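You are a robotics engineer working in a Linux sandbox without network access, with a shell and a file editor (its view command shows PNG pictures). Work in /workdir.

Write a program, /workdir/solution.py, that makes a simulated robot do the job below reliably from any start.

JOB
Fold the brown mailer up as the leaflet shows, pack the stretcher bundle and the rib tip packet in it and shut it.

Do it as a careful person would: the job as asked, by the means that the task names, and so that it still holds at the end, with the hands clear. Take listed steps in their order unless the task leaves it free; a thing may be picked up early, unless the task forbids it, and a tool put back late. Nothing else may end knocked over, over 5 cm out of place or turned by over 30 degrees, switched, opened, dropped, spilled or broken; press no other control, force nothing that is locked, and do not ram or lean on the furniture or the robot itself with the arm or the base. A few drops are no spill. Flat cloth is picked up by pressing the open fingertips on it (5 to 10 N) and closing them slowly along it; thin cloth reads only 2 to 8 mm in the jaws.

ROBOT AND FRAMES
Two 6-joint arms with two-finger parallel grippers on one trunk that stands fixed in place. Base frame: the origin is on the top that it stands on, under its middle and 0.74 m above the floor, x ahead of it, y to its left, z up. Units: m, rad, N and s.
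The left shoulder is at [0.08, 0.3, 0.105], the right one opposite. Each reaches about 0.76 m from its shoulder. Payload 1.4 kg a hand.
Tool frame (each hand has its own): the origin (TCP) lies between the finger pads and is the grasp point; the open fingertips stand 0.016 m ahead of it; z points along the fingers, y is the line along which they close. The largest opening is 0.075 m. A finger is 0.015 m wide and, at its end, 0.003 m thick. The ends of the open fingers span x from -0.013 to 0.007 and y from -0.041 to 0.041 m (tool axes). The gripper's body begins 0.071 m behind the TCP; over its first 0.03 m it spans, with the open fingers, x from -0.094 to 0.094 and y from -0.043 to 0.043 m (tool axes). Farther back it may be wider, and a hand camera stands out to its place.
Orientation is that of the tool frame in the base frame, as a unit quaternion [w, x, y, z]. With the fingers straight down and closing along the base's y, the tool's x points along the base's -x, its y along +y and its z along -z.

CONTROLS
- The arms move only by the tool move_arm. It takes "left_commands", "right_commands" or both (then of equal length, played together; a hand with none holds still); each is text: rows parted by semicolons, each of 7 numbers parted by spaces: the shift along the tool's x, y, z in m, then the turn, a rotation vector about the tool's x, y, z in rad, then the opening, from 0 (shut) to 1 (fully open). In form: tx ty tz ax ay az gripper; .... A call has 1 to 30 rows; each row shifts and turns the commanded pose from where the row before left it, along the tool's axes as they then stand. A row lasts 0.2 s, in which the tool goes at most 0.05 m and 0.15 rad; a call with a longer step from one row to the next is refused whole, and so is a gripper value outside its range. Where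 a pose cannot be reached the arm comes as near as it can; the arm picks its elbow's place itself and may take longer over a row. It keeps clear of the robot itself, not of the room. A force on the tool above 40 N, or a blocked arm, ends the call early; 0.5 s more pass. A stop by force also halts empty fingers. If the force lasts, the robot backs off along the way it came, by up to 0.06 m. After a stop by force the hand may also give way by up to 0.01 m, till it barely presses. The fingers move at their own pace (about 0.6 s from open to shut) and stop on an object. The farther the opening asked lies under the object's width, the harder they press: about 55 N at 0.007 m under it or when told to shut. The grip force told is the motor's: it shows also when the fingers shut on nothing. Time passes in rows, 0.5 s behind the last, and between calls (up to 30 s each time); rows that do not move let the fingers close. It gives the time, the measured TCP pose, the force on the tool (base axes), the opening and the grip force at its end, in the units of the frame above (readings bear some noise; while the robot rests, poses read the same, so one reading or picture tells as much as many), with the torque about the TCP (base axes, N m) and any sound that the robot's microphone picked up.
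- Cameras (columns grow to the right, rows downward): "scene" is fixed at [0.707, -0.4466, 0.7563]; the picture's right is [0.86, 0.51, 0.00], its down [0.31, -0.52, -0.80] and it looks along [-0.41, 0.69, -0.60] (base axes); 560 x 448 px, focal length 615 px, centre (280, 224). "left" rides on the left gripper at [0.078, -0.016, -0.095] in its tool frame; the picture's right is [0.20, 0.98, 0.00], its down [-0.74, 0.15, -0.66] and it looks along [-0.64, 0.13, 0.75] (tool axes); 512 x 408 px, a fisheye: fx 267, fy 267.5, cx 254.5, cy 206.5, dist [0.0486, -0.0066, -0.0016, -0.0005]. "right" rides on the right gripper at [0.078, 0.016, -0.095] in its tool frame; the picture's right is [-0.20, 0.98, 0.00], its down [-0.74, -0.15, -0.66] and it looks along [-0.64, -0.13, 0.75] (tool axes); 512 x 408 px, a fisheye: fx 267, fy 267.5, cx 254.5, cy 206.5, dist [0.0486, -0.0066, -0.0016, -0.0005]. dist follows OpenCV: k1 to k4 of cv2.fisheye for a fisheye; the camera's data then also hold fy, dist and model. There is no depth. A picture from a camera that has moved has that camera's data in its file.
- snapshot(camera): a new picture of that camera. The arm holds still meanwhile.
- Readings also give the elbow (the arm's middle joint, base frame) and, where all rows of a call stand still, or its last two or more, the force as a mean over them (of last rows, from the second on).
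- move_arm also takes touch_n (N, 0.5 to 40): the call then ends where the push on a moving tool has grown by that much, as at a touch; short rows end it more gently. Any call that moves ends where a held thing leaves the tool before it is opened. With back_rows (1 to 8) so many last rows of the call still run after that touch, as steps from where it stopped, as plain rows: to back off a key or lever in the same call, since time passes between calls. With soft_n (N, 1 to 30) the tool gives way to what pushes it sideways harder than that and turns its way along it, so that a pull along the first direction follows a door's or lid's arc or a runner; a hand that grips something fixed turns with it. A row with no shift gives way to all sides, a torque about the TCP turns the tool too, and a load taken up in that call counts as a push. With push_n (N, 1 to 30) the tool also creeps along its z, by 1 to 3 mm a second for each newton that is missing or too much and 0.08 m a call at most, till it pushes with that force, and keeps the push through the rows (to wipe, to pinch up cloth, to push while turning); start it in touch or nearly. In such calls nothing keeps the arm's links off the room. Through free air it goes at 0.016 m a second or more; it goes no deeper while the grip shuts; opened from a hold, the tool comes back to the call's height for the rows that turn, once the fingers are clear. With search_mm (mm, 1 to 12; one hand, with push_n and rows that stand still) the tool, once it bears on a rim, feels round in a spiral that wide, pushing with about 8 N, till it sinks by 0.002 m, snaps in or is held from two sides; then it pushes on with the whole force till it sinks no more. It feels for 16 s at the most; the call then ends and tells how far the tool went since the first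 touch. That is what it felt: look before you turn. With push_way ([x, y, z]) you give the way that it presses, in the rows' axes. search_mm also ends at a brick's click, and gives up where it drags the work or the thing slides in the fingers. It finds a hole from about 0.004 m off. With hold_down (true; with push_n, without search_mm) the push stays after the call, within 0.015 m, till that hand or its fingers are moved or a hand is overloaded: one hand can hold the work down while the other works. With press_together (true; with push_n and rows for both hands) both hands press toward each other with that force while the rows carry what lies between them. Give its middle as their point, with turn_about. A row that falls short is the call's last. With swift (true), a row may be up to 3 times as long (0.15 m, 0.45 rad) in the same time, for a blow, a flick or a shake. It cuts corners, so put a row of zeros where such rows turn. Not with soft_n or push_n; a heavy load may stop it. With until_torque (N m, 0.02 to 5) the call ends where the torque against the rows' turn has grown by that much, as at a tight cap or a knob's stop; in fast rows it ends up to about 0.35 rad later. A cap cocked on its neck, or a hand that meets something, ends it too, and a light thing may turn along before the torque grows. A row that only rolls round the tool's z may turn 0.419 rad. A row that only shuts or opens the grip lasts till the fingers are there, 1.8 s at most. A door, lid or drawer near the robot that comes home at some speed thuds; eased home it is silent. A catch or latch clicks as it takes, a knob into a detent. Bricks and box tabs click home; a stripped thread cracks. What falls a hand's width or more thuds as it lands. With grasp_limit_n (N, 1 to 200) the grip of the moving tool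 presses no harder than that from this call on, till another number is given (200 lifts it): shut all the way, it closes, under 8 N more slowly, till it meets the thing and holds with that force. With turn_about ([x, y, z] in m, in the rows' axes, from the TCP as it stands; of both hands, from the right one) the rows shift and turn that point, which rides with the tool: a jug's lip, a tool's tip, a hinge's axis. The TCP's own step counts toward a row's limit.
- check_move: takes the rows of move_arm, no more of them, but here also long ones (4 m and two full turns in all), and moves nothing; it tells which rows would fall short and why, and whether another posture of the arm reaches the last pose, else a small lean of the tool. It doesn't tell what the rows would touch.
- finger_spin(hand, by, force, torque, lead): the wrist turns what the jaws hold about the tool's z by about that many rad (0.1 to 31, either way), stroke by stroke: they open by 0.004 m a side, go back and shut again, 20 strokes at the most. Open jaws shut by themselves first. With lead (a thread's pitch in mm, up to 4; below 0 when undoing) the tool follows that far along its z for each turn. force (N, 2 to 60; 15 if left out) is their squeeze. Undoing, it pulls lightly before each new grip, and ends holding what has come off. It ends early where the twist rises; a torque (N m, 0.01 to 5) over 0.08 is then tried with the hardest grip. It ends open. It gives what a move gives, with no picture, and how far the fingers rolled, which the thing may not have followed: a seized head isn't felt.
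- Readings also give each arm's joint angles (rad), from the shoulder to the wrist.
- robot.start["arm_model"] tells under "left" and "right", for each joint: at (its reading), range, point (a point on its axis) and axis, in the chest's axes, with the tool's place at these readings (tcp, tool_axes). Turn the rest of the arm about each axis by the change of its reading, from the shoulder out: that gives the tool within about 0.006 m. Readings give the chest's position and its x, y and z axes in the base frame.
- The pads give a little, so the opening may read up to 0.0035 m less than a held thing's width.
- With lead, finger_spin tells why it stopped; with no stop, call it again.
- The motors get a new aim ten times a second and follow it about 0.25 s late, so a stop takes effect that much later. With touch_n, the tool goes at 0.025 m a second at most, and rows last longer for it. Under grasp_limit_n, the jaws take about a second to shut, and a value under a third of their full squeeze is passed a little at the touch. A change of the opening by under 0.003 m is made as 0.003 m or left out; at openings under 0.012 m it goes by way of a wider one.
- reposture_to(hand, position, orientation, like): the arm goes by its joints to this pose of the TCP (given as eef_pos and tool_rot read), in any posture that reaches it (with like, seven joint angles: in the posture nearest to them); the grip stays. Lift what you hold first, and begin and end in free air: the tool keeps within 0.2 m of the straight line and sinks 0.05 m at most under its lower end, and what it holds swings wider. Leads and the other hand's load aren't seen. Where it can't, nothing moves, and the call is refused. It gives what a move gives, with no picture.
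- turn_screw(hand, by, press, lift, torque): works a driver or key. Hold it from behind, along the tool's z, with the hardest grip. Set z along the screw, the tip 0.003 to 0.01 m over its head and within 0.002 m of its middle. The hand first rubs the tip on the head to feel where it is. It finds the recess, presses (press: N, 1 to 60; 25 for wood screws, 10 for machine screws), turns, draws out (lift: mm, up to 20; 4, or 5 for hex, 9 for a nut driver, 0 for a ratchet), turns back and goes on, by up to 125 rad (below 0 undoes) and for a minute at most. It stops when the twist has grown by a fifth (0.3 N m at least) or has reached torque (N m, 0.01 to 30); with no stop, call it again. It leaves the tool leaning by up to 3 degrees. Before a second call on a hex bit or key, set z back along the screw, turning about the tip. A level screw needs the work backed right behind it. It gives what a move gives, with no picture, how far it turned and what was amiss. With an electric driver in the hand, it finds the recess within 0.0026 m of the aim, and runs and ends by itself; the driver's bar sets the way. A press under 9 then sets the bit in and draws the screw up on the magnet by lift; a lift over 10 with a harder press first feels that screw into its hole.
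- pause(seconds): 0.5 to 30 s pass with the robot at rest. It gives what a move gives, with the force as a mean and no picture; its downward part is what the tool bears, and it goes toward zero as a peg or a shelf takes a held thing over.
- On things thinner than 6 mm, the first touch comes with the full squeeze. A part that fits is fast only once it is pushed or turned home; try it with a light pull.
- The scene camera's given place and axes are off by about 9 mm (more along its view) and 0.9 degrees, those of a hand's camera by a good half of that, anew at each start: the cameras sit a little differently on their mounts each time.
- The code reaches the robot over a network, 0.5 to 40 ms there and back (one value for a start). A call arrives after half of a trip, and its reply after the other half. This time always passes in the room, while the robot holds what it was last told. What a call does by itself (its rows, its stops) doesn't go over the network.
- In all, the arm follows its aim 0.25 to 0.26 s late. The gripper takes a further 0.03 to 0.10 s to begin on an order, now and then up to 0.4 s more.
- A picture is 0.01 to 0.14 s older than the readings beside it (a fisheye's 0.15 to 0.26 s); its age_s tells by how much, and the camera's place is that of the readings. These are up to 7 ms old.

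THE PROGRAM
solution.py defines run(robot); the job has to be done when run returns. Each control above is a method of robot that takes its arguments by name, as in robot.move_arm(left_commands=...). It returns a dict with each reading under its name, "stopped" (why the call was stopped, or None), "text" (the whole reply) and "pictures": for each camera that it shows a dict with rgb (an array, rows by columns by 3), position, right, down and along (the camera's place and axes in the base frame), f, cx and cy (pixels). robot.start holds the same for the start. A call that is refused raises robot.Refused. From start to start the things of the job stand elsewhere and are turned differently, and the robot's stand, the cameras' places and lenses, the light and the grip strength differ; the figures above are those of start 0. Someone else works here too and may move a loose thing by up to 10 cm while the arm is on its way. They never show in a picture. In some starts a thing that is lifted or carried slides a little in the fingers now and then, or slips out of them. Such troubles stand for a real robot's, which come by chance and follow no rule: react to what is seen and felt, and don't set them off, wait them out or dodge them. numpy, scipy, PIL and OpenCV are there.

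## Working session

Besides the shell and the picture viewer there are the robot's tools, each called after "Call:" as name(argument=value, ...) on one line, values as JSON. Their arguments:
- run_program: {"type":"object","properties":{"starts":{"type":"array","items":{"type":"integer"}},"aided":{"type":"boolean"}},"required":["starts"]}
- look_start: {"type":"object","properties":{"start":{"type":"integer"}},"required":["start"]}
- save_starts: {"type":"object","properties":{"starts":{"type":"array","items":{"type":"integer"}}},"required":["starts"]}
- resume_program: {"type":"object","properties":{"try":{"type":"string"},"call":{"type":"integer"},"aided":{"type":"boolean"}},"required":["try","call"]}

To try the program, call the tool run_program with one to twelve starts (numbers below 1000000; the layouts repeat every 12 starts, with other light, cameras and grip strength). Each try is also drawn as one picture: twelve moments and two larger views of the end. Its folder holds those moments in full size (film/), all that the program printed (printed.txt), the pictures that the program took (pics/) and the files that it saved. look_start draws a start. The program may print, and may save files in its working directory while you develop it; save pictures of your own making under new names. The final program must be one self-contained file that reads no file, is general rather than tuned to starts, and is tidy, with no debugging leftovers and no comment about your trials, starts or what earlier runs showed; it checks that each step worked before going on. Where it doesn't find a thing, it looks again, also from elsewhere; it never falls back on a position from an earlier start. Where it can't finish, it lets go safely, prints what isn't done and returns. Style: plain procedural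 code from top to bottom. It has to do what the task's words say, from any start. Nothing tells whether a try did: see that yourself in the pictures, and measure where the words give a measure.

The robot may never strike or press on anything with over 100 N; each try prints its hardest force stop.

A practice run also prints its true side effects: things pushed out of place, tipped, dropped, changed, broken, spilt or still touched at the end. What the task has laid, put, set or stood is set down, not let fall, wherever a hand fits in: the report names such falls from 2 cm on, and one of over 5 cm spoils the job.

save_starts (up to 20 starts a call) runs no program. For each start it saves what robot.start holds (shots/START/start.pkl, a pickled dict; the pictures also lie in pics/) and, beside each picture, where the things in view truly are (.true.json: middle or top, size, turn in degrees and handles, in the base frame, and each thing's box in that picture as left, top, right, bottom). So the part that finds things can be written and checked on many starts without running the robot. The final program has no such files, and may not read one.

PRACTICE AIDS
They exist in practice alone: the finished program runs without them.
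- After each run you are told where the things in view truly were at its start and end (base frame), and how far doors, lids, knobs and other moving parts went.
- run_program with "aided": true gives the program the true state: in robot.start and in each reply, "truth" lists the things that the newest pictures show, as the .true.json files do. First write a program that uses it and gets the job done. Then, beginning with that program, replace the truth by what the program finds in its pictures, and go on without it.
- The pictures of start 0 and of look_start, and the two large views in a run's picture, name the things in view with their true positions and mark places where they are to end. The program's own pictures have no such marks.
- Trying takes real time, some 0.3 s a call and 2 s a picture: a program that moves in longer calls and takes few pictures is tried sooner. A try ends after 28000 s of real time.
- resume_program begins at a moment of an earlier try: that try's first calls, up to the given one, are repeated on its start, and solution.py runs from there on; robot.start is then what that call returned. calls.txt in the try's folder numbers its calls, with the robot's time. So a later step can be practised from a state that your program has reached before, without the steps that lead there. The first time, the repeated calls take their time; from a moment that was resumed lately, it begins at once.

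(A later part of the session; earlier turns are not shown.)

```bash
cd /workdir; cat src/10_arm.py src/20_box.py
```

```text
"""Fold the mailer, pack the two goods in it and shut it."""
import itertools
import re
from collections import namedtuple
from types import SimpleNamespace

import cv2
import numpy as np
from scipy.optimize import least_squares
from scipy.spatial.distance import cdist
from scipy.spatial.transform import Rotation

rad, deg = np.radians, np.degrees
SIDE = {'left': 1, 'right': -1}
OTHER = {'left': 'right', 'right': 'left'}
X, Y, Z = np.eye(3)
ZERO = np.zeros(3)
G = SimpleNamespace()       # what the program knows about the robot and the room


class Failed(Exception):
    """A step did not work."""


# ---------------------------------------------------------------- geometry

def V(*values):
    return np.array(values, float)


def unit(v):
    return v / (np.linalg.norm(v, axis=-1, keepdims=True) + 1e-12)


def sind(a):
    return np.sin(rad(a))


def cosd(a):
    return np.cos(rad(a))


def Rx(a):
    c, s = np.cos(a), np.sin(a)
    return np.array([[1, 0, 0], [0, c, -s], [0, s, c]])


def Ry(a):
    c, s = np.cos(a), np.sin(a)
    return np.array([[c, 0, s], [0, 1, 0], [-s, 0, c]])


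def Rz(a):
    c, s = np.cos(a), np.sin(a)
    return np.array([[c, -s, 0], [s, c, 0], [0, 0, 1]])


def heading_of(R):
    return deg(np.arctan2(R[1, 0], R[0, 0]))


def turn_of(R):
    return Rotation.from_matrix(R).as_rotvec()


def turned(v):
    return Rotation.from_rotvec(v).as_matrix()


def frame(z, y):
    """Tool axes with the fingers along z, closing as nearly along y as they can."""
    z = unit(z)
    y = unit(y - z * (y @ z))
    return np.column_stack([np.cross(y, z), y, z])


def downward(heading, lean=0, toward=None):
    """Fingers down, the camera's side facing away from `heading`; the tips lean `toward` a heading (degrees)."""
    toward = heading if toward is None else toward
    return turned(rad(lean) * V(sind(toward), -cosd(toward), 0)) @ Rz(rad(heading)) @ Ry(np.pi)


# ---------------------------------------------------------------- the arms

JOINT_LOW = V(-2.583, -1.536, 0.48, -1.536, 0.035, -2.059)
JOINT_HIGH = V(3.019, 2.059, 3.054, 1.536, 3.107, 2.059)
STIFFNESS = V(80, 80, 80, 10, 11, 10)       # N m / rad
UPPER_ARM, FOREARM, WRIST, HAND = 0.264, V(-0.06, 0, 0.245), 0.074, V(0.044, 0, 0.1663)
TIP = V(0.002, 0, 0.015)                    # the shut fingers' end, in the tool frame


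def foot(h):
    return V(0.06, 0.3 * SIDE[h], 0.105)


def links(h, q):
    """Each joint's point and axis, and the tool's pose."""
    s = SIDE[h]
    R1 = Rz(-s * q[0])
    R2 = R1 @ Ry(q[1])
    R3 = R2 @ Ry(q[2])
    R4 = R3 @ Ry(q[3])
    R5 = R4 @ Rx(-s * (q[4] - np.pi / 2))
    R6 = R5 @ Rz(-s * q[5])
    p2 = foot(h) + 0.02 * R1[:, 0]
    p3 = p2 + UPPER_ARM * R2[:, 2]
    p4 = p3 + R3 @ FOREARM
    p5 = p4 + WRIST * R4[:, 2]
    axes = [-s * Z, R2[:, 1], R2[:, 1], R2[:, 1], -s * R4[:, 0], -s * R6[:, 2]]
    return np.array([foot(h), p2, p3, p4, p5, p5]), np.array(axes), p5 + R6 @ HAND, R6


def fk(h, q):
    return links(h, q)[2:]


def ik(h, p, R):
    """The joint angles for a tool pose."""
    s = SIDE[h]
    d = p - R @ HAND - foot(h)
    yaw = np.arctan2(d[1], d[0])
    M = Rz(-yaw) @ R
    pitch = np.arctan2(M[0, 2], M[2, 2]) % (2 * np.pi)
    M = Ry(-pitch) @ M
    side = np.arctan2(-M[1, 2], M[2, 2])
    M = Rx(-side) @ M
    r, z = np.hypot(d[0], d[1]) - 0.02 - WRIST * np.sin(pitch), d[2] - WRIST * np.cos(pitch)
    fore = np.linalg.norm(FOREARM)
    stretch = (r * r + z * z - UPPER_ARM ** 2 - fore ** 2) / (2 * UPPER_ARM * fore)
    bend = np.arccos(np.clip(stretch, -1, 1))
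    q2 = np.arctan2(r, z) - np.arctan2(fore * np.sin(bend), UPPER_ARM + fore * np.cos(bend))
    q3 = bend + np.arctan2(-FOREARM[0], FOREARM[2])
    return V(-s * yaw, q2, q3, pitch - q2 - q3, np.pi / 2 - s * side, -s * np.arctan2(M[1, 0], M[0, 0]))


def balls(h, q):
    """The arm as a set of balls: middle and radius."""
    points, axes, p, R = links(h, q)
    elbow, wrist = points[2], points[3]
    found = [[*(elbow + (wrist - elbow) * t), 0.05] for t in (0, 0.25, 0.5, 0.75)]
    found += [[*wrist, 0.042], [*(points[4] + 0.068 * SIDE[h] * axes[4]), 0.043]]
    for x, z, radius in ((-44, -170, 40), (-44, -125, 36), (-70, -85, 46), (-20, -85, 46), (84, -105, 22),
                         (35, -110, 15), (-25, -45, 32), (-3, -5, 18)):
        found.append([*(p + R @ V(x, 0, z) / 1000), radius / 1000])
    return np.array(found)


def margins(h, q):
    """How much room an arm has, in m: to its joints' limits, the trunk and both arms' feet."""
    body = balls(h, q)[4:]
    posts = np.array([(0, 0, 0.045), (*foot(h)[:2], 0.095), (*foot(OTHER[h])[:2], 0.05)])
    gaps = np.linalg.norm(body[:, None, :2] - posts[:, :2], axis=-1) - body[:, 3:] - posts[:, 2]
    gaps[0, 1] = 1          # the wrist can't get at its own foot
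    return np.r_[(q - JOINT_LOW) / 4, (JOINT_HIGH - q) / 4, gaps.min(0)]


def room(h, aim):
    return margins(h, orders(h, aim)).min()


def apart(left, right):
    """The gap between the two arms at their aims."""
    a, b = (balls(h, ik(h, aim.p, aim.R)) for h, aim in zip(SIDE, (left, right)))
    return (np.linalg.norm(a[:, None, :3] - b[:, :3], axis=-1) - a[:, 3:] - b[:, 3]).min()


def read_pose(h):
    w, x, y, z = G.reply[h + '_tool_rot']
    return np.array(G.reply[h + '_eef_pos']), Rotation.from_quat([x, y, z, w]).as_matrix()


def read_joints(h):
    return ik(h, *read_pose(h))


def tool(h):
    """Where the tool truly is: the joints' readings are off by G.offset."""
    return fk(h, read_joints(h) + G.offset[h])


def width(h):
    return G.reply[h + '_width']


# A true tool pose, the opening (None: as it is), and the force and torque that the tool is to exert there.
Aim = namedtuple('Aim', 'p R grip force torque', defaults=(None, ZERO, ZERO))


def orders(h, aim):
    """The joint readings to ask for, such that the soft arm stands at the aim under its load."""
    q = ik(h, aim.p, aim.R)
    points, axes, _, _ = links(h, q)
    load = (axes * (np.cross(aim.p - points, aim.force) + aim.torque)).sum(1)
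    return q + load / STIFFNESS - G.offset[h]


def command_for(h, aim):
    """The pose to ask for, given way a little where the arm has no room for the aim."""
    q = orders(h, aim)
    p, R = fk(h, q)

    def errors(q):
        point, axes = fk(h, q)
        return np.r_[point - p, 0.1 * turn_of(axes @ R.T), 10 * np.minimum(0, margins(h, q) - 0.008)]

    return (p, R) if margins(h, q).min() > 0.008 else fk(h, least_squares(errors, q, max_nfev=30).x)


def set_offset(h, offset):
    """Take other joint offsets for an arm that stands in free air."""
    G.offset[h] = offset
    G.aim[h] = Aim(*fk(h, ik(h, *G.command[h]) + offset))


def between(a, b, t):
    def mix(u, v):
        return u + (v - u) * t
    return Aim(mix(a.p, b.p), a.R @ turned(t * turn_of(a.R.T @ b.R)), b.grip,
               mix(a.force, b.force), mix(a.torque, b.torque))


def rows_needed(a, b, step):
    """How many rows take pose a to pose b, at `step` m or 3 * `step` rad a row."""
    far = max(np.linalg.norm(b[0] - a[0]), np.linalg.norm(turn_of(a[1].T @ b[1])) / 3)
    return max(1, int(np.ceil(far / step)))


def play(tracks, **options):
    """Send each hand's list of aims as rows."""
    plan = []
    now = dict(G.command)
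    for number, aims in enumerate(zip(*tracks.values())):
        poses = {h: command_for(h, aim) for h, aim in zip(tracks, aims)}
        n = max(rows_needed(now[h], poses[h], 0.047) for h in tracks)
        plan += [(number, {h: between(Aim(*now[h]), Aim(*poses[h], aim.grip), (i + 1) / n) for h, aim in zip(tracks, aims)})
                 for i in range(n)]
        now.update(poses)
    while plan:
        part, plan, rows = plan[:30], plan[30:], {h: [] for h in tracks}
        for _, row in part:
            for h, aim in row.items():
                p, R = G.command[h]
                G.command[h] = aim.p, aim.R
                G.grip[h] = G.grip[h] if aim.grip is None else aim.grip
                values = [*R.T @ (aim.p - p), *turn_of(R.T @ aim.R), G.grip[h]]
                rows[h].append(' '.join('%.6f' % v for v in values))
        G.reply = G.robot.move_arm(**{h + '_commands': ';'.join(rows[h]) for h in rows}, **options)
        G.heard += str(G.reply.get('heard', ''))
        trouble = G.reply['stopped'] or next((v for k, v in G.reply.items() if 'reach' in k), None)
        if trouble:
            # A stop takes the arms' pressure off: their commands are then their readings.
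            slack = [h for h in SIDE if h in tracks or np.linalg.norm(G.reply[h + '_contact_force']) < 2]
            G.command.update({h: read_pose(h) for h in slack})
            row, short = re.search(r'row (\d+)', trouble), re.search(r'short by ([\d.]+) m and ([\d.]+) rad', trouble)
            if 'left the tool' not in trouble and not (short and float(short[1]) < 0.025 and float(short[2]) < 0.2):
                G.aim.update({h: Aim(*tool(h)) for h in slack})
                raise Failed('a move ended early: %s' % trouble)
            number = part[min(int(row[1]), len(part)) - 1 if row else -1][0] + bool(short)
            count = min(len(aims[number:]) for aims in tracks.values())
            play({h: tracks[h][number:] if h in tracks else [G.aim[h]] * count for h in slack}, **options)
            break
    for h in tracks:
        G.aim[h] = tracks[h][-1]._replace(grip=None)


def move(step=0.04, options={}, **ways):
    """Take one hand or both along straight lines through their aims (equally many for both)."""
    tracks = {h: [] for h in ways}
    last = dict(G.aim)
    for aims in zip(*ways.values()):
        n = max(rows_needed(last[h], aim, step) for h, aim in zip(ways, aims))
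        for h, aim in zip(ways, aims):
            tracks[h] += [between(last[h], aim, (i + 1) / n) for i in range(n)]
            last[h] = aim
    play(tracks, **options)


def go(h, *aims, step=0.04, **options):
    move(step, options, **{h: aims})


def follow(h, aims, enough=None, limit=7.0):
    """Go through aims on the mailer, pushing harder where this soft arm, or the one that holds it, gives way.

    Ends as soon as the tool's pose is `enough`, and tells whether it came so far."""
    held, extra = tool(OTHER[h])[0], ZERO
    for aim in aims:
        go(h, aim._replace(force=aim.force + extra), step=0.01)
        st('follow %s' % extra.round(1), h)
        p, R = tool(h)
        p = p - (tool(OTHER[h])[0] - held)
        if enough and enough(p, R):
            return True
        points, axes, _, _ = links(h, ik(h, aim.p, aim.R))
        levers = np.cross(axes, aim.p - points)
        extra = extra + 0.8 * np.linalg.solve(levers.T / STIFFNESS @ levers, aim.p - p)
        extra *= limit / max(limit, np.linalg.norm(extra))
    return False


FINGER_BALLS = np.array([(1, 1, 11, 6), (-3, 2, 0, 10), (-10, 4, -17, 16), (-8, 9, -40, 16), (-36, 9, -42, 18),
                         (-8, 11, -62, 16), (-42, 11, -62, 16), (-76, 11, -60, 19)]) / 1000
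BODY_BALLS = np.array([(x, y, -86, 23) for x in (-76, -43, -10) for y in (-24, 24)] + [(84, 16, -105, 21), (84, -16, -105, 21),
                      (55, 0, -108, 16), (25, 0, -112, 14), (-44, 0, -125, 34), (-44, 0, -165, 36)]) / 1000


def fine_balls(h, q, opening, load=0.0):
    """The arm as smaller balls; what it holds stands out by `load` on either side."""
    fingers = FINGER_BALLS + opening * V(0, 0.0375, 0, 0)
    held = np.linspace((-load, 0, 0.01, 0.025), (load, 0, 0.01, 0.025), 7 * (load > 0))
    hand, (p, R) = np.vstack([fingers, fingers * [1, -1, 1, 1], BODY_BALLS, held]), fk(h, q)
    return np.vstack([balls(h, q)[:6], np.column_stack([p + hand[:, :3] @ R.T, hand[:, 3]])])


def clearance(h, q, opening, obstacles, load=0.0):
    """How far an arm is from the table and from some balls."""
    arm = fine_balls(h, q, opening, load)
    gaps = cdist(arm[:, :3], obstacles[:, :3]) - arm[:, 3:] - obstacles[:, 3]
    return min(gaps.min(), (arm[:, 2] - arm[:, 3] + (arm[:, 0] - arm[:, 3] > G.edge)).min())


def route(h, aim, load):
    """Joint angles on a way to an aim that stays clear of the mailer, the goods and the other arm."""
    start, end, other = (ik(g, a.p, a.R) for g, a in ((h, G.aim[h]), (h, aim), (OTHER[h], G.aim[OTHER[h]])))
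    obstacles = np.vstack([things_in_the_way(), balls(OTHER[h], other)])
    opening = G.grip[h] if aim.grip is None else aim.grip

    def free(q):
        return V(clearance(h, q, opening, obstacles, load), room(h, Aim(*fk(h, q))))

    ends, random, best = (free(start), free(end)), np.random.default_rng(0), (-9, None)
    for spread in np.linspace(0, 0.6, 600):
        shares, noise = np.sort(random.uniform(0.1, 0.9, (2, 1)), 0), random.normal(size=6) + random.normal(size=(2, 6)) / 2
        corners = [start, *(start + (end - start) * shares + spread * noise * V(0.5, 0.7, 0.7, 1, 0.6, 0.6)), end]
        way = [q for a, b in zip(corners, corners[1:]) for q in np.linspace(a, b, 2 + int(np.abs(b - a).max() / 0.05))[1:]]
        worst = 9
        for k in random.permutation(len(way)):
            needed = np.minimum(*(gap + 0.05 * np.abs(way[k] - q).max() for gap, q in zip(ends, (start, end))))
            worst = min(worst, (free(way[k]) - np.minimum(needed, 0.025)).min())
            if worst < best[0]:
                break
        best = max(best, (worst, way), key=lambda found: found[0])
        if best[0] > -0.003:
            break
    if best[0] < -0.004: print('   tight route', h, round(1000 * best[0]), (1000 * np.array(ends)).round().tolist())
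    return best[1][::-2][::-1]


def swing(h, aim, load=0.0):
    """Go through free air by the joints, which avoids their limits on the way."""
    set_offset(h, G.calibrated[h])
    play({h: [Aim(*fk(h, q), aim.grip) for q in route(h, aim, load)]})


def set_grip(h, opening, **options):
    play({h: [G.aim[h]._replace(grip=opening)]}, **options)


def shifted(aim, by):
    return aim._replace(p=aim.p + by)


def backed(aim, distance):
    """The aim drawn back along its fingers."""
    return shifted(aim, -distance * aim.R[:, 2])


def anchor(h, aim):
    """Go to an aim in free air in a way that also tells exactly what the arm's command is."""
    p, R = command_for(h, aim)
    x, y, z, w = Rotation.from_matrix(R).as_quat().tolist()
    G.reply = G.robot.reposture_to(hand=h, position=p.tolist(), orientation=[w, x, y, z])
    G.command[h], G.aim[h] = (p, R), aim._replace(grip=None)


def for_hand(h, p, R):
    """Poses are written for the right hand; the left one takes their mirror image."""
    M = np.diag([1.0, -SIDE[h], 1.0])
    return M @ p, M @ R @ M


def parked(h):
    return Aim(*for_hand(h, V(0.24, -0.52, 0.13), downward(-45)))


# ---------------------------------------------------------------- the mailer's shape
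# Its frame: the origin under the middle of the bottom, x toward the front wall, z up. Sizes in mm.

CARD = 0.003
Panel = namedtuple('Panel', 'parent point axis outline')


def cut_panels():
    ear = [(55.5, 97.3), (114, 97.3), (114, 100), (111.5, 126), (96, 145.3), (59, 145.3), (55.5, 141)]
    notch = [(116.5 - 11 * cosd(a), 11 * sind(a)) for a in range(-90, 91, 30)]
    tuck = [(-222, 86.5), (-262, 86.5), (-271, 84), (-277.5, 77.5), (-280, 68.5)]
    inner = [(50, 170.7), (50, 231), (36, 231), (36, 234), (18, 234), (18, 231)]
    wing = [(-218, 89.4), (-120, 89.4), (-123, 108), (-132, 125), (-146, 138), (-164, 145), (-198, 145)]

    def oblong(x0, x1, y0, y1):
        return [(x0, y0), (x1, y0), (x1, y1), (x0, y1)]

    def mirrored(outline, x, y):
        return [(x * a, y * b) for a, b in outline[::x * y]]

    cuts = {'bottom': (None, (0, 0), Z, oblong(-54, 54, -100.7, 100.7)),
            'front': ('bottom', (54, 0), -Y, [(54, 97.3), (54, -97.3), (116.5, -97.3)] + notch + [(116.5, 97.3)]),
            'back': ('bottom', (-54, 0), Y, oblong(-117, -54, -97.3, 97.3)),
            'lid': ('back', (-117, 0), Y, oblong(-222, -117, -89.4, 89.4)),
            'tuck': ('lid', (-222, 0), Y, tuck + mirrored(tuck, 1, -1))}
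    for h, s in SIDE.items():
        for name, parent, y, outline in (('front ear', 'front', 97.3, ear),
                                         ('back ear', 'back', 97.3, mirrored(ear, -1, 1)),
                                         ('outer', 'bottom', 100.7, oblong(-54, 54, 100.7, 163.7)),
                                         ('top', h + ' outer', 163.7, oblong(-50, 50, 163.7, 170.7)),
                                         ('inner', h + ' top', 170.7, inner + mirrored(inner, -1, 1)),
                                         ('wing', 'lid', 89.4, wing)):
            cuts[h + ' ' + name] = (parent, (0, s * y), s * X, mirrored(outline, 1, s))
    return {name: Panel(parent, V(*point, 500 * CARD) / 1000, axis, np.array(outline) / 1000)
            for name, (parent, point, axis, outline) in cuts.items()}


PANELS = cut_panels()


def panel_poses(box, folds):
    """Each panel's turn and shift out of the flat blank's frame, for a box pose and fold angles in degrees."""
    poses = {}
    for name, panel in PANELS.items():
        p, R = poses.get(panel.parent, box)
        fold = turned(panel.axis * rad(folds.get(name, 0)))
        poses[name] = p + R @ (panel.point - fold @ panel.point), R @ fold
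    return poses


def inside(outline, points):
    a, b = outline[:, None], np.roll(outline, -1, 0)[:, None]
    x, y = points[:, 0], points[:, 1]
    cross = a[..., 0] + (y - a[..., 1]) * (b[..., 0] - a[..., 0]) / (b[..., 1] - a[..., 1] + 1e-12)
    return (((a[..., 1] > y) != (b[..., 1] > y)) & (x < cross)).sum(0) % 2 == 1


def rim_points(step=0.004):
    """Points along every panel's rim: the panel's number, the place and the way outward."""
    found = []
    for k, panel in enumerate(PANELS.values()):
        for a, b in zip(panel.outline, np.roll(panel.outline, -1, 0)):
            n, (u, v) = max(1, int(np.linalg.norm(b - a) / step)), unit(b - a)
            found += [(k, [*(a + (b - a) * (i + 0.5) / n), CARD / 2], [v, -u, 0]) for i in range(n)]
    return [np.array(column) for column in zip(*found)]


RIM_PANEL, RIM_POINT, RIM_OUT = rim_points()


def first_hit(poses, eye, rays):
    """The number of the panel that each ray meets first (-1: none), and how far away."""
    nearest, which = np.full(len(rays), 9.0), np.full(len(rays), -1)
    for k, (name, (p, R)) in enumerate(poses.items()):
        o, d = (eye - p) @ R, rays @ R
        s = (CARD / 2 - o[2]) / np.where(np.abs(d[:, 2]) < 1e-9, 1e-9, d[:, 2])
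        hit = (s > 0) & (s < nearest) & inside(PANELS[name].outline, o[:2] + s[:, None] * d[:, :2])
        nearest[hit], which[hit] = s[hit], k
    return which, nearest


def things_in_the_way():
    """Balls that cover the mailer, the board and the goods that still lie on it."""
    found = [G.board]
    if G.box:
        for name, (p, R) in panel_poses(G.box, G.folds).items():
            outline = PANELS[name].outline
            x, y = (np.linspace(a + 0.003, b - 0.003, 2 + int((b - a) / 0.015)) for a, b in zip(outline.min(0), outline.max(0)))
            grid = np.stack(np.meshgrid(x, y, CARD / 2), -1).reshape(-1, 3)
            grid = grid[inside(outline, grid)]
            found.append(np.column_stack([p + grid @ R.T, np.full(len(grid), 0.005)]))
    for name, pose in G.goods.items():
        if pose:
            (c, B), size = pose, GOODS[name].size
            found.append([(*(c + t * size[0] * B[:, 0]), 0.6 * size[1]) for t in np.linspace(-0.45, 0.45, 7)])
    return np.vstack(found)


def placed(h, x, y, heading):
    """A pose of the mailer on the table, written for work with the right hand."""
    return for_hand(h, V(x, y, 0), Rz(rad(heading)))


def on_box(h, point, R, grip=None, force=ZERO, torque=ZERO, tip=ZERO, box=None):
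    """The aim that puts the tool's point `tip` at a point (mm) of the mailer's frame, written for the right hand."""
    p, B = G.box if box is None else box
    M = np.diag([1.0, -SIDE[h], 1.0])
    point, R = for_hand(h, np.asarray(point, float) / 1000 - R @ tip, R)
    return Aim(p + B @ point, B @ R, grip, B @ M @ force, -SIDE[h] * B @ M @ torque)
```

```bash
cd /workdir; cat src/30_see.py src/40_start.py
```

```text
# ---------------------------------------------------------------- seeing

def project(view, points):
    """Pixel places of points in the base frame."""
    cam = view.camera
    x, y, z = np.moveaxis((points - view.p) @ view.R, -1, 0)
    if 'dist' not in cam:
        z = np.maximum(z, 1e-3)
        return np.stack([cam['cx'] + cam['f'] * x / z, cam['cy'] + cam['f'] * y / z], -1)
    r = np.hypot(x, y) + 1e-12
    angle = np.arctan2(r, z)
    bent = angle * np.polyval([*cam['dist'][::-1], 1], np.minimum(angle, 1.45) ** 2) + 10 * (angle > 1.45)
    return np.stack([cam['cx'] + cam['f'] * bent * x / r, cam['cy'] + cam['fy'] * bent * y / r], -1)


def sample(image, pixels):
    if not pixels.size:
        return np.zeros(pixels.shape[:2] + image.shape[2:])
    pixels = pixels.astype(np.float32)
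    return cv2.remap(image, pixels[..., 0], pixels[..., 1], cv2.INTER_LINEAR, borderValue=0)


def view_of(camera, pose=None):
    """A picture with its camera's place; without a pose, the one that the robot tells."""
    p, R = pose or (np.array(camera['position']), np.column_stack([camera['right'], camera['down'], camera['along']]))
    arms = np.vstack([fine_balls(h, read_joints(h) + G.offset[h], width(h) / 0.075) for h in SIDE])
    return SimpleNamespace(camera=camera, p=p, R=R, rgb=cv2.GaussianBlur(camera['rgb'].astype(np.float32), (0, 0), 0.7),
                           arms=arms[np.linalg.norm(arms[:, :3] - p, axis=1) > arms[:, 3] + 0.02])


def look(name):
    camera = G.robot.snapshot(camera=name)['pictures'][name]
    if name == 'scene':
        return view_of(camera, G.scene)
    (p, R), (shift, turn) = tool(name), G.mount[name]
    return view_of(camera, (p + R @ shift, R @ turn))


def redness(rgb):
    """Above zero for card, below for the green table."""
    return (rgb[..., 0] - rgb[..., 1]) / (rgb.sum(-1) + 30)


def tan(rgb):
    """About 0.2 for card, 0 for anything grey and -0.15 for the table, give or take the camera's tint."""
    return rgb @ V(2, -1, -1) / (rgb.sum(-1) + 30)


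def unhidden(view, points):
    """Which points no arm covers."""
    rays, middles = unit(points - view.p), view.arms[:, :3] - view.p
    along = np.clip(rays @ middles.T, 0, np.linalg.norm(points - view.p, axis=1)[:, None] - 0.01)
    return (np.linalg.norm(along[..., None] * rays[:, None] - middles, axis=-1) > view.arms[:, 3]).all(1)


def from_above(view, height=0.0, cell=0.0025):
    """The picture redrawn as a map of a level plane, and each of its cells' places."""
    x, y = np.meshgrid(np.arange(-0.2, 0.65, cell), np.arange(-0.8, 0.85, cell), indexing='ij')
    points = np.stack([x, y, np.full_like(x, height)], -1)
    return sample(view.rgb, project(view, points)), points


FINGER_RIM = np.array([(7, 15, -33), (7, 6.6, -14), (7, 3.7, 1), (7, 2.4, 9), (6, 1.9, 14.5), (5, 1.2, 15.9),
                       (4, 0.3, 15.6), (-4, 0, 15.3), (-9.5, 0, 11), (-13, 0, 6.8), (-21, 0, -3), (-30, 0, -15.5)]) / 1000


def find_mount(h, camera):
    """Where a hand's camera sits in its tool frame, from the outline of the open fingers."""
    view = view_of(camera)
    p, R = read_pose(h)
    p0, R0 = view.p, view.R = R.T @ (view.p - p), R.T @ view.R
    light = view.rgb.max(2) + 15
    points, ahead, sides = [], [], []
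    for s in (-1, 1):
        rim = FINGER_RIM * [1, s, 1] + [0, s * width(h) / 2, 0]
        for a, b in zip(rim[:-1], rim[1:]):
            n = int(np.clip(np.linalg.norm(b - a) / 0.003, 2, 5))
            points += [a + (b - a) * (i + 0.5) / n for i in range(n)]
            ahead += [1e-4 * unit(b - a)] * n
            sides += [[s]] * n
    points = np.array(points)
    out = unit(project(view, points + ahead) - project(view, points))[:, ::-1] * [-1, 1] * sides
    grid = np.arange(-0.012, 0.0121, 0.001)
    shifts = np.stack(np.meshgrid(grid, grid, 1.5 * grid[::3]), -1).reshape(-1, 3) @ R0.T
    pixels = project(view, points - shifts[:, None])
    contrast = np.log((sample(light, pixels + 2 * out) + 1) / (sample(light, pixels - 2 * out) + 1))
    change = np.r_[shifts[np.clip(contrast, -0.1, 0.35).mean(1).argmax()], ZERO]

    def seen(change):
        view.p, view.R = p0 + change[:3], turned(change[3:]) @ R0
        return project(view, points)

    for span in (4, 3, 2, 2):
        pixels, steps = seen(change), np.arange(-span - 1, span + 1.01, 0.25)
        profile = sample(light, pixels[:, None] + steps[:, None] * out[:, None])
        rise = profile[:, 8:] - profile[:, :-8]
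        edge, clear = pixels + steps[4:-4][rise.argmax(1), None] * out, rise.max(1) > 8
        change = least_squares(lambda c: np.r_[softened(((seen(c) - edge) * out).sum(1)[clear], 0.7),
                                               c[:3] / 0.005, c[3:] / 0.003], change, x_scale=0.001).x
    seen(change)
    return view.p, view.R


def softened(errors, scale):
    """Errors whose squares grow only slowly beyond `scale`."""
    return np.sign(errors) * scale * np.sqrt(np.log1p((errors / scale) ** 2))


def find_table_edge(view, y):
    """How far ahead the table's green top ends at a place along its edge, which may run a little askew."""
    rgb, points = from_above(view)
    green = points[cv2.erode(np.uint8((redness(rgb) < -0.04) & (rgb[..., 1] > rgb[..., 2])), np.ones((3, 3))) > 0]
    if len(green) < 1000:
        raise Failed('the table is not in view')
    ends = [green[:, 0] + slope * (y - green[:, 1]) for slope in np.linspace(-0.07, 0.07, 29)]
    ends = [(np.sum(x > np.sort(x)[-30] - 0.006), np.sort(x)[-30]) for x in ends]
    return max(ends)[1] + 0.0025


def search_blank(view, headings=range(0, 360, 3), near=None):
    """The flat blank's pose, to a few mm, and how well it fits (1 at best)."""
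    cell = 0.005
    rgb, points = from_above(view, cell=cell)
    red = redness(rgb)
    score = cv2.copyMakeBorder((red > 0.03).astype(np.float32) - (red < -0.03), 64, 64, 64, 64, cv2.BORDER_CONSTANT)
    best = (-2, None)
    for heading in headings:
        shape = np.zeros((129, 129), np.uint8)
        for panel in PANELS.values():
            corners = (panel.outline @ Rz(rad(heading))[:2, :2].T / cell + 64)[:, ::-1]
            cv2.fillPoly(shape, [np.round(corners * 16).astype(np.int32)], 1, shift=4)
        pattern = 2.0 * shape - cv2.dilate(shape, np.ones((11, 11), np.uint8))
        fits = cv2.matchTemplate(score, pattern.astype(np.float32), cv2.TM_CCORR) / np.abs(pattern).sum()
        if near is not None:
            fits[np.linalg.norm(points - near, axis=-1) > 0.08] = -1
        if fits.max() > best[0]:
            best = fits.max(), (points[np.unravel_index(fits.argmax(), fits.shape)], Rz(rad(heading)))
    return best[1], best[0]


def rim_in_room(poses, index):
    p, R = (np.array(column)[RIM_PANEL[index]] for column in zip(*poses.values()))
    return np.einsum('nij,nj->ni', R, RIM_POINT[index]) + p, np.einsum('nij,nj->ni', R, RIM_OUT[index]), R[:, :, 2]


def trace_outline(view, poses, span):
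    """Where the mailer's outline shows, within `span` pixels of where it is expected.

    Gives the rim points' numbers, their steps to the card's corner, the pixels found and the ways outward."""
    points, out, normal = rim_in_room(poses, slice(None))
    away = unit(np.cross(np.cross(normal, out), points - view.p))
    away *= np.sign((away * out).sum(1))[:, None]
    corner = np.sign((away * normal).sum(1))[:, None] * normal * CARD / 2
    points = points + corner
    free = unhidden(view, points)
    for gap in (0.001, 0.005):
        free &= first_hit(poses, view.p, unit(points + gap * away - view.p))[0] < 0
    index = np.nonzero(free)[0]
    points, away = points[index], away[index]
    pixels = project(view, points)
    along = unit(project(view, points + 0.001 * np.cross(away, unit(points - view.p))) - pixels)
    across = along[:, ::-1] * [-1, 1]
    across *= np.sign(((project(view, points + 0.001 * away) - pixels) * across).sum(1))[:, None]
    steps = np.arange(-span - 3, span + 3.01, 0.5)
    profile = sample(view.rgb, pixels[:, None] + steps[:, None] * across[:, None])
    colour, light, shown = tan(profile), np.log(profile + 10), profile.sum(-1) > 25
    card = np.median(colour[shown[:, 0], 0]) - 0.1 if shown[:, 0].any() else 1
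    drop = np.linalg.norm(light[:, 4:-8] - light[:, 8:-4], axis=-1) * shown[:, 12:]
    drop *= (colour[:, :-12] > card) & (colour[:, 12:] < card - 0.03)
    peak = drop.argmax(1)
    good = (drop.max(1) > 0.15) & (peak > 0) & (peak < drop.shape[1] - 1)
    a, b, c = (drop[good, peak[good] + k] for k in (-1, 0, 1))
    offset = steps[6:-6][peak[good]] + 0.5 * np.clip(0.5 * (a - c) / (a - 2 * b + c - 1e-9), -0.5, 0.5)
    return index[good], corner[index[good]], pixels[good] + offset[:, None] * across[good], across[good]


def hangs_on(name, hinge):
    return name is not None and (name == hinge or hangs_on(PANELS[name].parent, hinge))


ON_TABLE = V(0.03, 0.03, 0.001, 0.004, 0.004, 0.2)      # how far a pose may be off: m and rad
NEAR = V(0.005, 0.005, 0.001, 0.004, 0.004, 0.03)
HELD = V(0.004, 0.004, 0.003, 0.015, 0.015, 0.025)
ANYWHERE = V(0.02, 0.02, 0.02, 0.08, 0.08, 0.08)
JOINT_PLAY = rad(V(0.4, 0.4, 0.4, 0.8, 0.8, 1.5))


def fit_mailer(view, box, folds, doubt=ON_TABLE, loose={}, spans=(16, 10, 6, 4, 3), h=None):
    """Refine the mailer's pose, and the folds named in `loose` (with their doubt in degrees), on its outline.

    With the hand that took the picture, its joints' offsets are refined too."""
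    prior = np.diag(9 / np.r_[doubt, JOINT_PLAY, rad(list(loose.values()))] ** 2)
    swings = np.array([[hangs_on(name, hinge) for hinge in loose] for name in PANELS], float)
    change, pivots, axes = np.zeros(len(prior)), np.zeros((6, 3)), np.zeros((6, 3))

    def state():
        return ((box[0] + change[:3], turned(change[3:6]) @ box[1]),
                {**folds, **{name: folds.get(name, 0) + deg(a) for name, a in zip(loose, change[12:])}})

    for span in spans:
        index, corner, edge, across = trace_outline(view, panel_poses(*state()), span)
        for _ in range(3 * (len(index) > 10)):
            poses = panel_poses(*state())
            if h:
                pivots, axes, p, R = links(h, read_joints(h) + G.offset[h] + change[6:12])
                view.p, view.R = p + R @ G.mount[h][0], R @ G.mount[h][1]
            points = rim_in_room(poses, index)[0] + corner
            pixels = project(view, points)
            slope = np.column_stack([((project(view, points + 1e-5 * e) - pixels) * across).sum(1) / 1e-5 for e in np.eye(3)])
            columns = [slope, np.cross(points - poses['bottom'][0], slope)]
            columns += [np.cross(slope, points - pivot) @ axis for pivot, axis in zip(pivots, axes)]
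            for k, name in enumerate(loose):
                p, R = poses[name]
                columns.append(np.cross(points - p - R @ PANELS[name].point, slope) @ R @ PANELS[name].axis * swings[RIM_PANEL[index], k])
            slopes, errors = np.column_stack(columns), ((pixels - edge) * across).sum(1)
            weighed = slopes.T / (1 + (errors / max(0.7, span / 4)) ** 2)
            change -= np.linalg.solve(weighed @ slopes + prior, weighed @ errors + prior @ change)
    if len(index) <= 10:
        return SimpleNamespace(box=box, folds=folds, support=0, traced=1)
    box, folds = state()
    return SimpleNamespace(box=box, folds=folds, support=int((np.abs(errors) < 1.2).sum()), traced=len(errors),
                           offset=change[6:12], spread=np.linalg.inv(weighed @ slopes + prior))


def outline_of(folds):
    return rim_in_room(panel_poses((ZERO, np.eye(3)), folds), slice(None))[0]


def silhouette(view, box, outline):
    shape = np.zeros(view.rgb.shape[:2], np.uint8)
    pixels = np.int32(np.clip(np.round(project(view, box[0] + outline @ box[1].T)), -3000, 3000))
    for k in range(len(PANELS)):
        cv2.fillPoly(shape, [pixels[RIM_PANEL == k]], 1)
    return shape > 0


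def card_in(view):
    """For each pixel 1 if it has the card's colour, -1 if not, and 0 where an arm may be."""
    clear = np.ones(view.rgb.shape[:2], np.uint8)
    for ball in view.arms[(view.arms[:, :3] - view.p) @ view.R[:, 2] > 0.02]:
        size = 1.15 * view.camera['f'] * np.arcsin(ball[3] / np.linalg.norm(ball[:3] - view.p))
        cv2.circle(clear, np.int32(project(view, ball[:3])).tolist(), int(size + 2), 0, -1)
    colour = tan(view.rgb)
    card = np.median(np.r_[colour[silhouette(view, G.box, outline_of(G.folds)) & (clear > 0) & (colour > 0.1)], 0.2])
    return np.clip((colour - card + 0.1) / 0.03, -1, 1) * clear


def search_pose(view, card):
    """The pose near the last known one in which the mailer's silhouette covers the most card."""
    outline, best = outline_of(G.folds), G.box
    for step, reach in ((0.03, 4), (0.012, 2), (0.005, 1)):
        shifts = step * np.arange(-reach, reach + 1)
        best = max(((best[0] + V(x, y, 0), Rz(5 * turn) @ best[1]) for x, y, turn in itertools.product(shifts, repeat=3)),
                   key=lambda box: card[silhouette(view, box, outline)].sum())
    return best


def search_folds(view, card, box, folds, names):
    """The folds, with those named set to quite another angle where the silhouette calls for it."""
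    area = (np.linalg.norm(box[0] - view.p) / view.camera['f']) ** 2
    for name in names:
        now = folds[name]
        folds = {**folds, name: max((now, *range(0, 100, 7)), key=lambda a: -4e-4 * (a != now) - 4e-6 * abs(a - now)
                                    + area * card[silhouette(view, box, outline_of({**folds, name: a}))].sum())}
    return folds


def levelled(box):
    return box[0] * [1, 1, 0], Rz(rad(heading_of(box[1])))


def locate(camera, names, tilted):
    """The best fit of the mailer to a new picture, with the named folds open to doubt; None if it is no good."""
    h, view = camera if camera in SIDE else None, look(camera)
    card, place = card_in(view), (view.p, view.R)
    doubt = HELD if tilted else NEAR if h else ON_TABLE
    loose = {name: 8 if name in names else 3 if tilted or G.folds[name] > 5 else 0.7 for name in list(PANELS)[1:]}

    def fit(box, folds):
        view.p, view.R = place
        found = fit_mailer(view, box, folds, doubt, loose, (30, 22, 15, 10, 6, 4, 3)[2 * (not h):], h)
        within = card[silhouette(view, found.box, outline_of(found.folds))]
        found.missing = (within < -0.5).sum() / (1 + np.count_nonzero(within))
        found.good = found.support > max(30, found.traced / 2) and found.missing < 0.2
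        view.p, view.R = place
        return found

    tries = [fit(G.box, G.folds)]
    if not tilted:
        tries += [fit(tries[0].box, tries[0].folds), fit(search_pose(view, card), G.folds)]
    if not h:
        tries += [fit(found.box, search_folds(view, card, found.box, found.folds, names)) for found in tries[1:]]
    found = max(tries, key=lambda f: f.support * (1 - f.missing) * (1 + f.good) * (1 + 0.1 * (f is tries[0])))
    D.tries = tries  # dbg
    if found.good:
        G.box = found.box if tilted else levelled(found.box)
        G.folds.update({name: found.folds[name] for name in names})
        return found


def observe(*names, tilted=False):
    """Bring the mailer's pose and some folds up to date, if the scene camera sees enough of it."""
    return locate('scene', names, tilted)


def expect(folds):
    """Check that some folds have come to rest near the given angles."""
    G.folds.update(folds)
    observe(*folds)
    for name, angle in folds.items():
        if G.folds[name] < angle - 25:
            raise Failed('the fold of the %s has not held' % name)


def sight(h, *names, tilted=False):
    """Look with a hand that hovers near the mailer, and set right both its own place and the mailer's."""
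    before = G.box
    found = locate(h, names, tilted)
    if not (found or observe(tilted=tilted)) or np.linalg.norm(G.box[0] - before[0]) > 0.035:
        raise Failed('the mailer is not where it should be')
    if found:
        set_offset(h, G.offset[h] + found.offset)


def find_blank(view, doubt=ON_TABLE):
    box, quality = search_blank(view)
    found = fit_mailer(view, box, {}, doubt, spans=(8, 6, 4, 3, 2))
    if quality < 0.35 or found.support < 60:
        raise Failed('the flat mailer is not in view')
    return found.box
# ---------------------------------------------------------------- getting ready

def gap_between(a, b):
    """How far apart two poses of the mailer are: m and degrees."""
    return np.linalg.norm(a[0] - b[0]), deg(np.linalg.norm(turn_of(a[1].T @ b[1])))


def wake(robot):
    G.robot, G.reply, G.heard = robot, robot.start, ''
    G.scene, G.edge, G.box, G.folds, G.goods = None, 0.5, None, dict.fromkeys(PANELS, 0), {}
    G.holder, G.carried, G.board = None, None, np.zeros((1, 4))
    G.offset, G.calibrated = ({h: np.zeros(6) for h in SIDE} for _ in range(2))
    G.grip = {h: 1.0 for h in SIDE}
    G.command = {h: read_pose(h) for h in SIDE}
    G.aim = {h: Aim(*read_pose(h)) for h in SIDE}
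    G.mount = {h: find_mount(h, robot.start['pictures'][h]) for h in SIDE}
    for h in SIDE:
        anchor(h, parked(h))


def in_sight(h, aim, points):
    """Which points a hand's camera would show from an aim, clear of its own gripper."""
    shift, turn = G.mount[h]
    view = SimpleNamespace(camera=G.robot.start['pictures'][h], p=aim.p + aim.R @ shift, R=aim.R @ turn)
    u, v = project(view, points).T
    return (np.abs(u - 256) < 235) & (v > 15) & (v < 300) & ((v < 200) | (np.abs(u - 256) < 70) | (np.abs(u - 256) > 160))


def survey_aims(h, box, count=6):
    """Poses from which a hand's camera sees much of the blank's outline, in postures as unlike as can be."""
    points, out, _ = rim_in_room(panel_poses(box, {}), slice(None))
    beside = points + 0.005 * out
    outline = points[(first_hit(panel_poses(box, {}), box[0] + Z, unit(beside - box[0] - Z))[0] < 0)
                     & (beside[:, 0] < G.edge - 0.02)]
    random, found = np.random.default_rng(0), []
    for _ in range(2500):
        p = V(random.uniform(0.19, 0.38), box[0][1] + random.uniform(-0.2, 0.2), random.uniform(0.08, 0.14))
        aim = Aim(p, downward(random.uniform(0, 360), random.uniform(0, 35), random.uniform(0, 360)))
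        q = ik(h, aim.p, aim.R)
        joints, axes, _, _ = links(h, q)
        if joints[4, 0] > 0.17 and abs(q[0]) < 1.15 and room(h, aim) > 0.035:
            effect = np.hstack([np.cross(axes, p - joints) / 0.0015, axes / 0.007])
            found.append((in_sight(h, aim, outline).sum(), aim, effect @ effect.T))
    found = sorted(found, key=lambda f: -f[0])[:max(count, len(found) // 4)]
    known, aims = np.eye(6), []
    while found and len(aims) < count:
        _, aim, gain = found.pop(int(np.argmax([np.linalg.slogdet(known + f[2])[1] - sum(
            1 / (0.1 + np.linalg.norm(turn_of(f[1].R.T @ a.R))) for a in aims) for f in found])))
        known = known + gain
        aims.append(aim)
    return aims


def sighting(h, found):
    """A hand's joint readings, the mailer's pose in its tool frame, and the weights for that pose's errors."""
    (p, R), (c, B) = tool(h), found.box
    lever = np.eye(6)
    lever[:3, 3:] = np.cross(np.eye(3), c - p).T
    spread = 16 * found.spread[:6, :6] + lever @ np.diag([0.0015] * 3 + [0.008] * 3) ** 2 @ lever.T
    return h, read_joints(h), R.T @ (c - p), R.T @ B, np.linalg.inv(np.linalg.cholesky(spread))


def survey(box):
    """Look at the blank with both hands."""
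    sightings = []
    for h in SIDE:
        for aim in survey_aims(h, box):
            swing(h, aim)
            G.reply = G.robot.pause(seconds=0.5)
            view = look(h)
            guess = search_blank(view, heading_of(box[1]) + np.arange(-9, 10, 3), box[0])[0]
            found = fit_mailer(view, guess, {}, ANYWHERE, spans=(30, 24, 16, 10, 6, 4, 3, 3))
            if found.support > max(60, 0.7 * found.traced):
                sightings.append(sighting(h, found))
        swing(h, parked(h))
    return sightings


def agree(sightings, box, doubt=0.02):
    """The blank's pose and the joints' offsets with which all sightings agree best."""
    def unpacked(x):
        return (box[0] + V(x[0], x[1], 0), Rz(x[2]) @ box[1]), {'left': x[3:9], 'right': x[9:15]}

    def errors(x):
        (c, B), offset = unpacked(x)
        found = [x[:3] / doubt, x[3:] / 0.03]
        for h, q, point, axes, weights in sightings:
            p, R = fk(h, q + offset[h])
            found.append(softened(weights @ np.r_[p + R @ point - c, turn_of(R @ axes @ B.T)], 3))
        return np.concatenate(found)

    return unpacked(least_squares(errors, np.zeros(15), x_scale=0.01).x)


def calibrate():
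    """Find the joints' offsets, the blank's pose and the scene camera's."""
    for _ in range(4):
        G.scene = None
        view = look('scene')
        before, G.edge = find_blank(view, ANYWHERE), find_table_edge(view, 0)
        sightings = survey(levelled(before))
        view = look('scene')
        after = find_blank(view, ANYWHERE)
        shift, turn = gap_between(before, after)
        if shift < 0.004 and turn < 1 and all(sum(s[0] == h for s in sightings) >= 3 for h in SIDE):
            break
    else:
        raise Failed('the hands could not see the blank lying still')
    G.box, G.calibrated = agree(sightings, levelled(before))
    for h in SIDE:
        set_offset(h, G.calibrated[h])
    turn = G.box[1] @ after[1].T
    G.scene = view.p, view.R = G.box[0] + turn @ (view.p - after[0]), turn @ view.R
    G.edge = find_table_edge(view, G.box[0][1] / 2)
    G.first = 'right' if G.box[0][1] > 0 else 'left'
```

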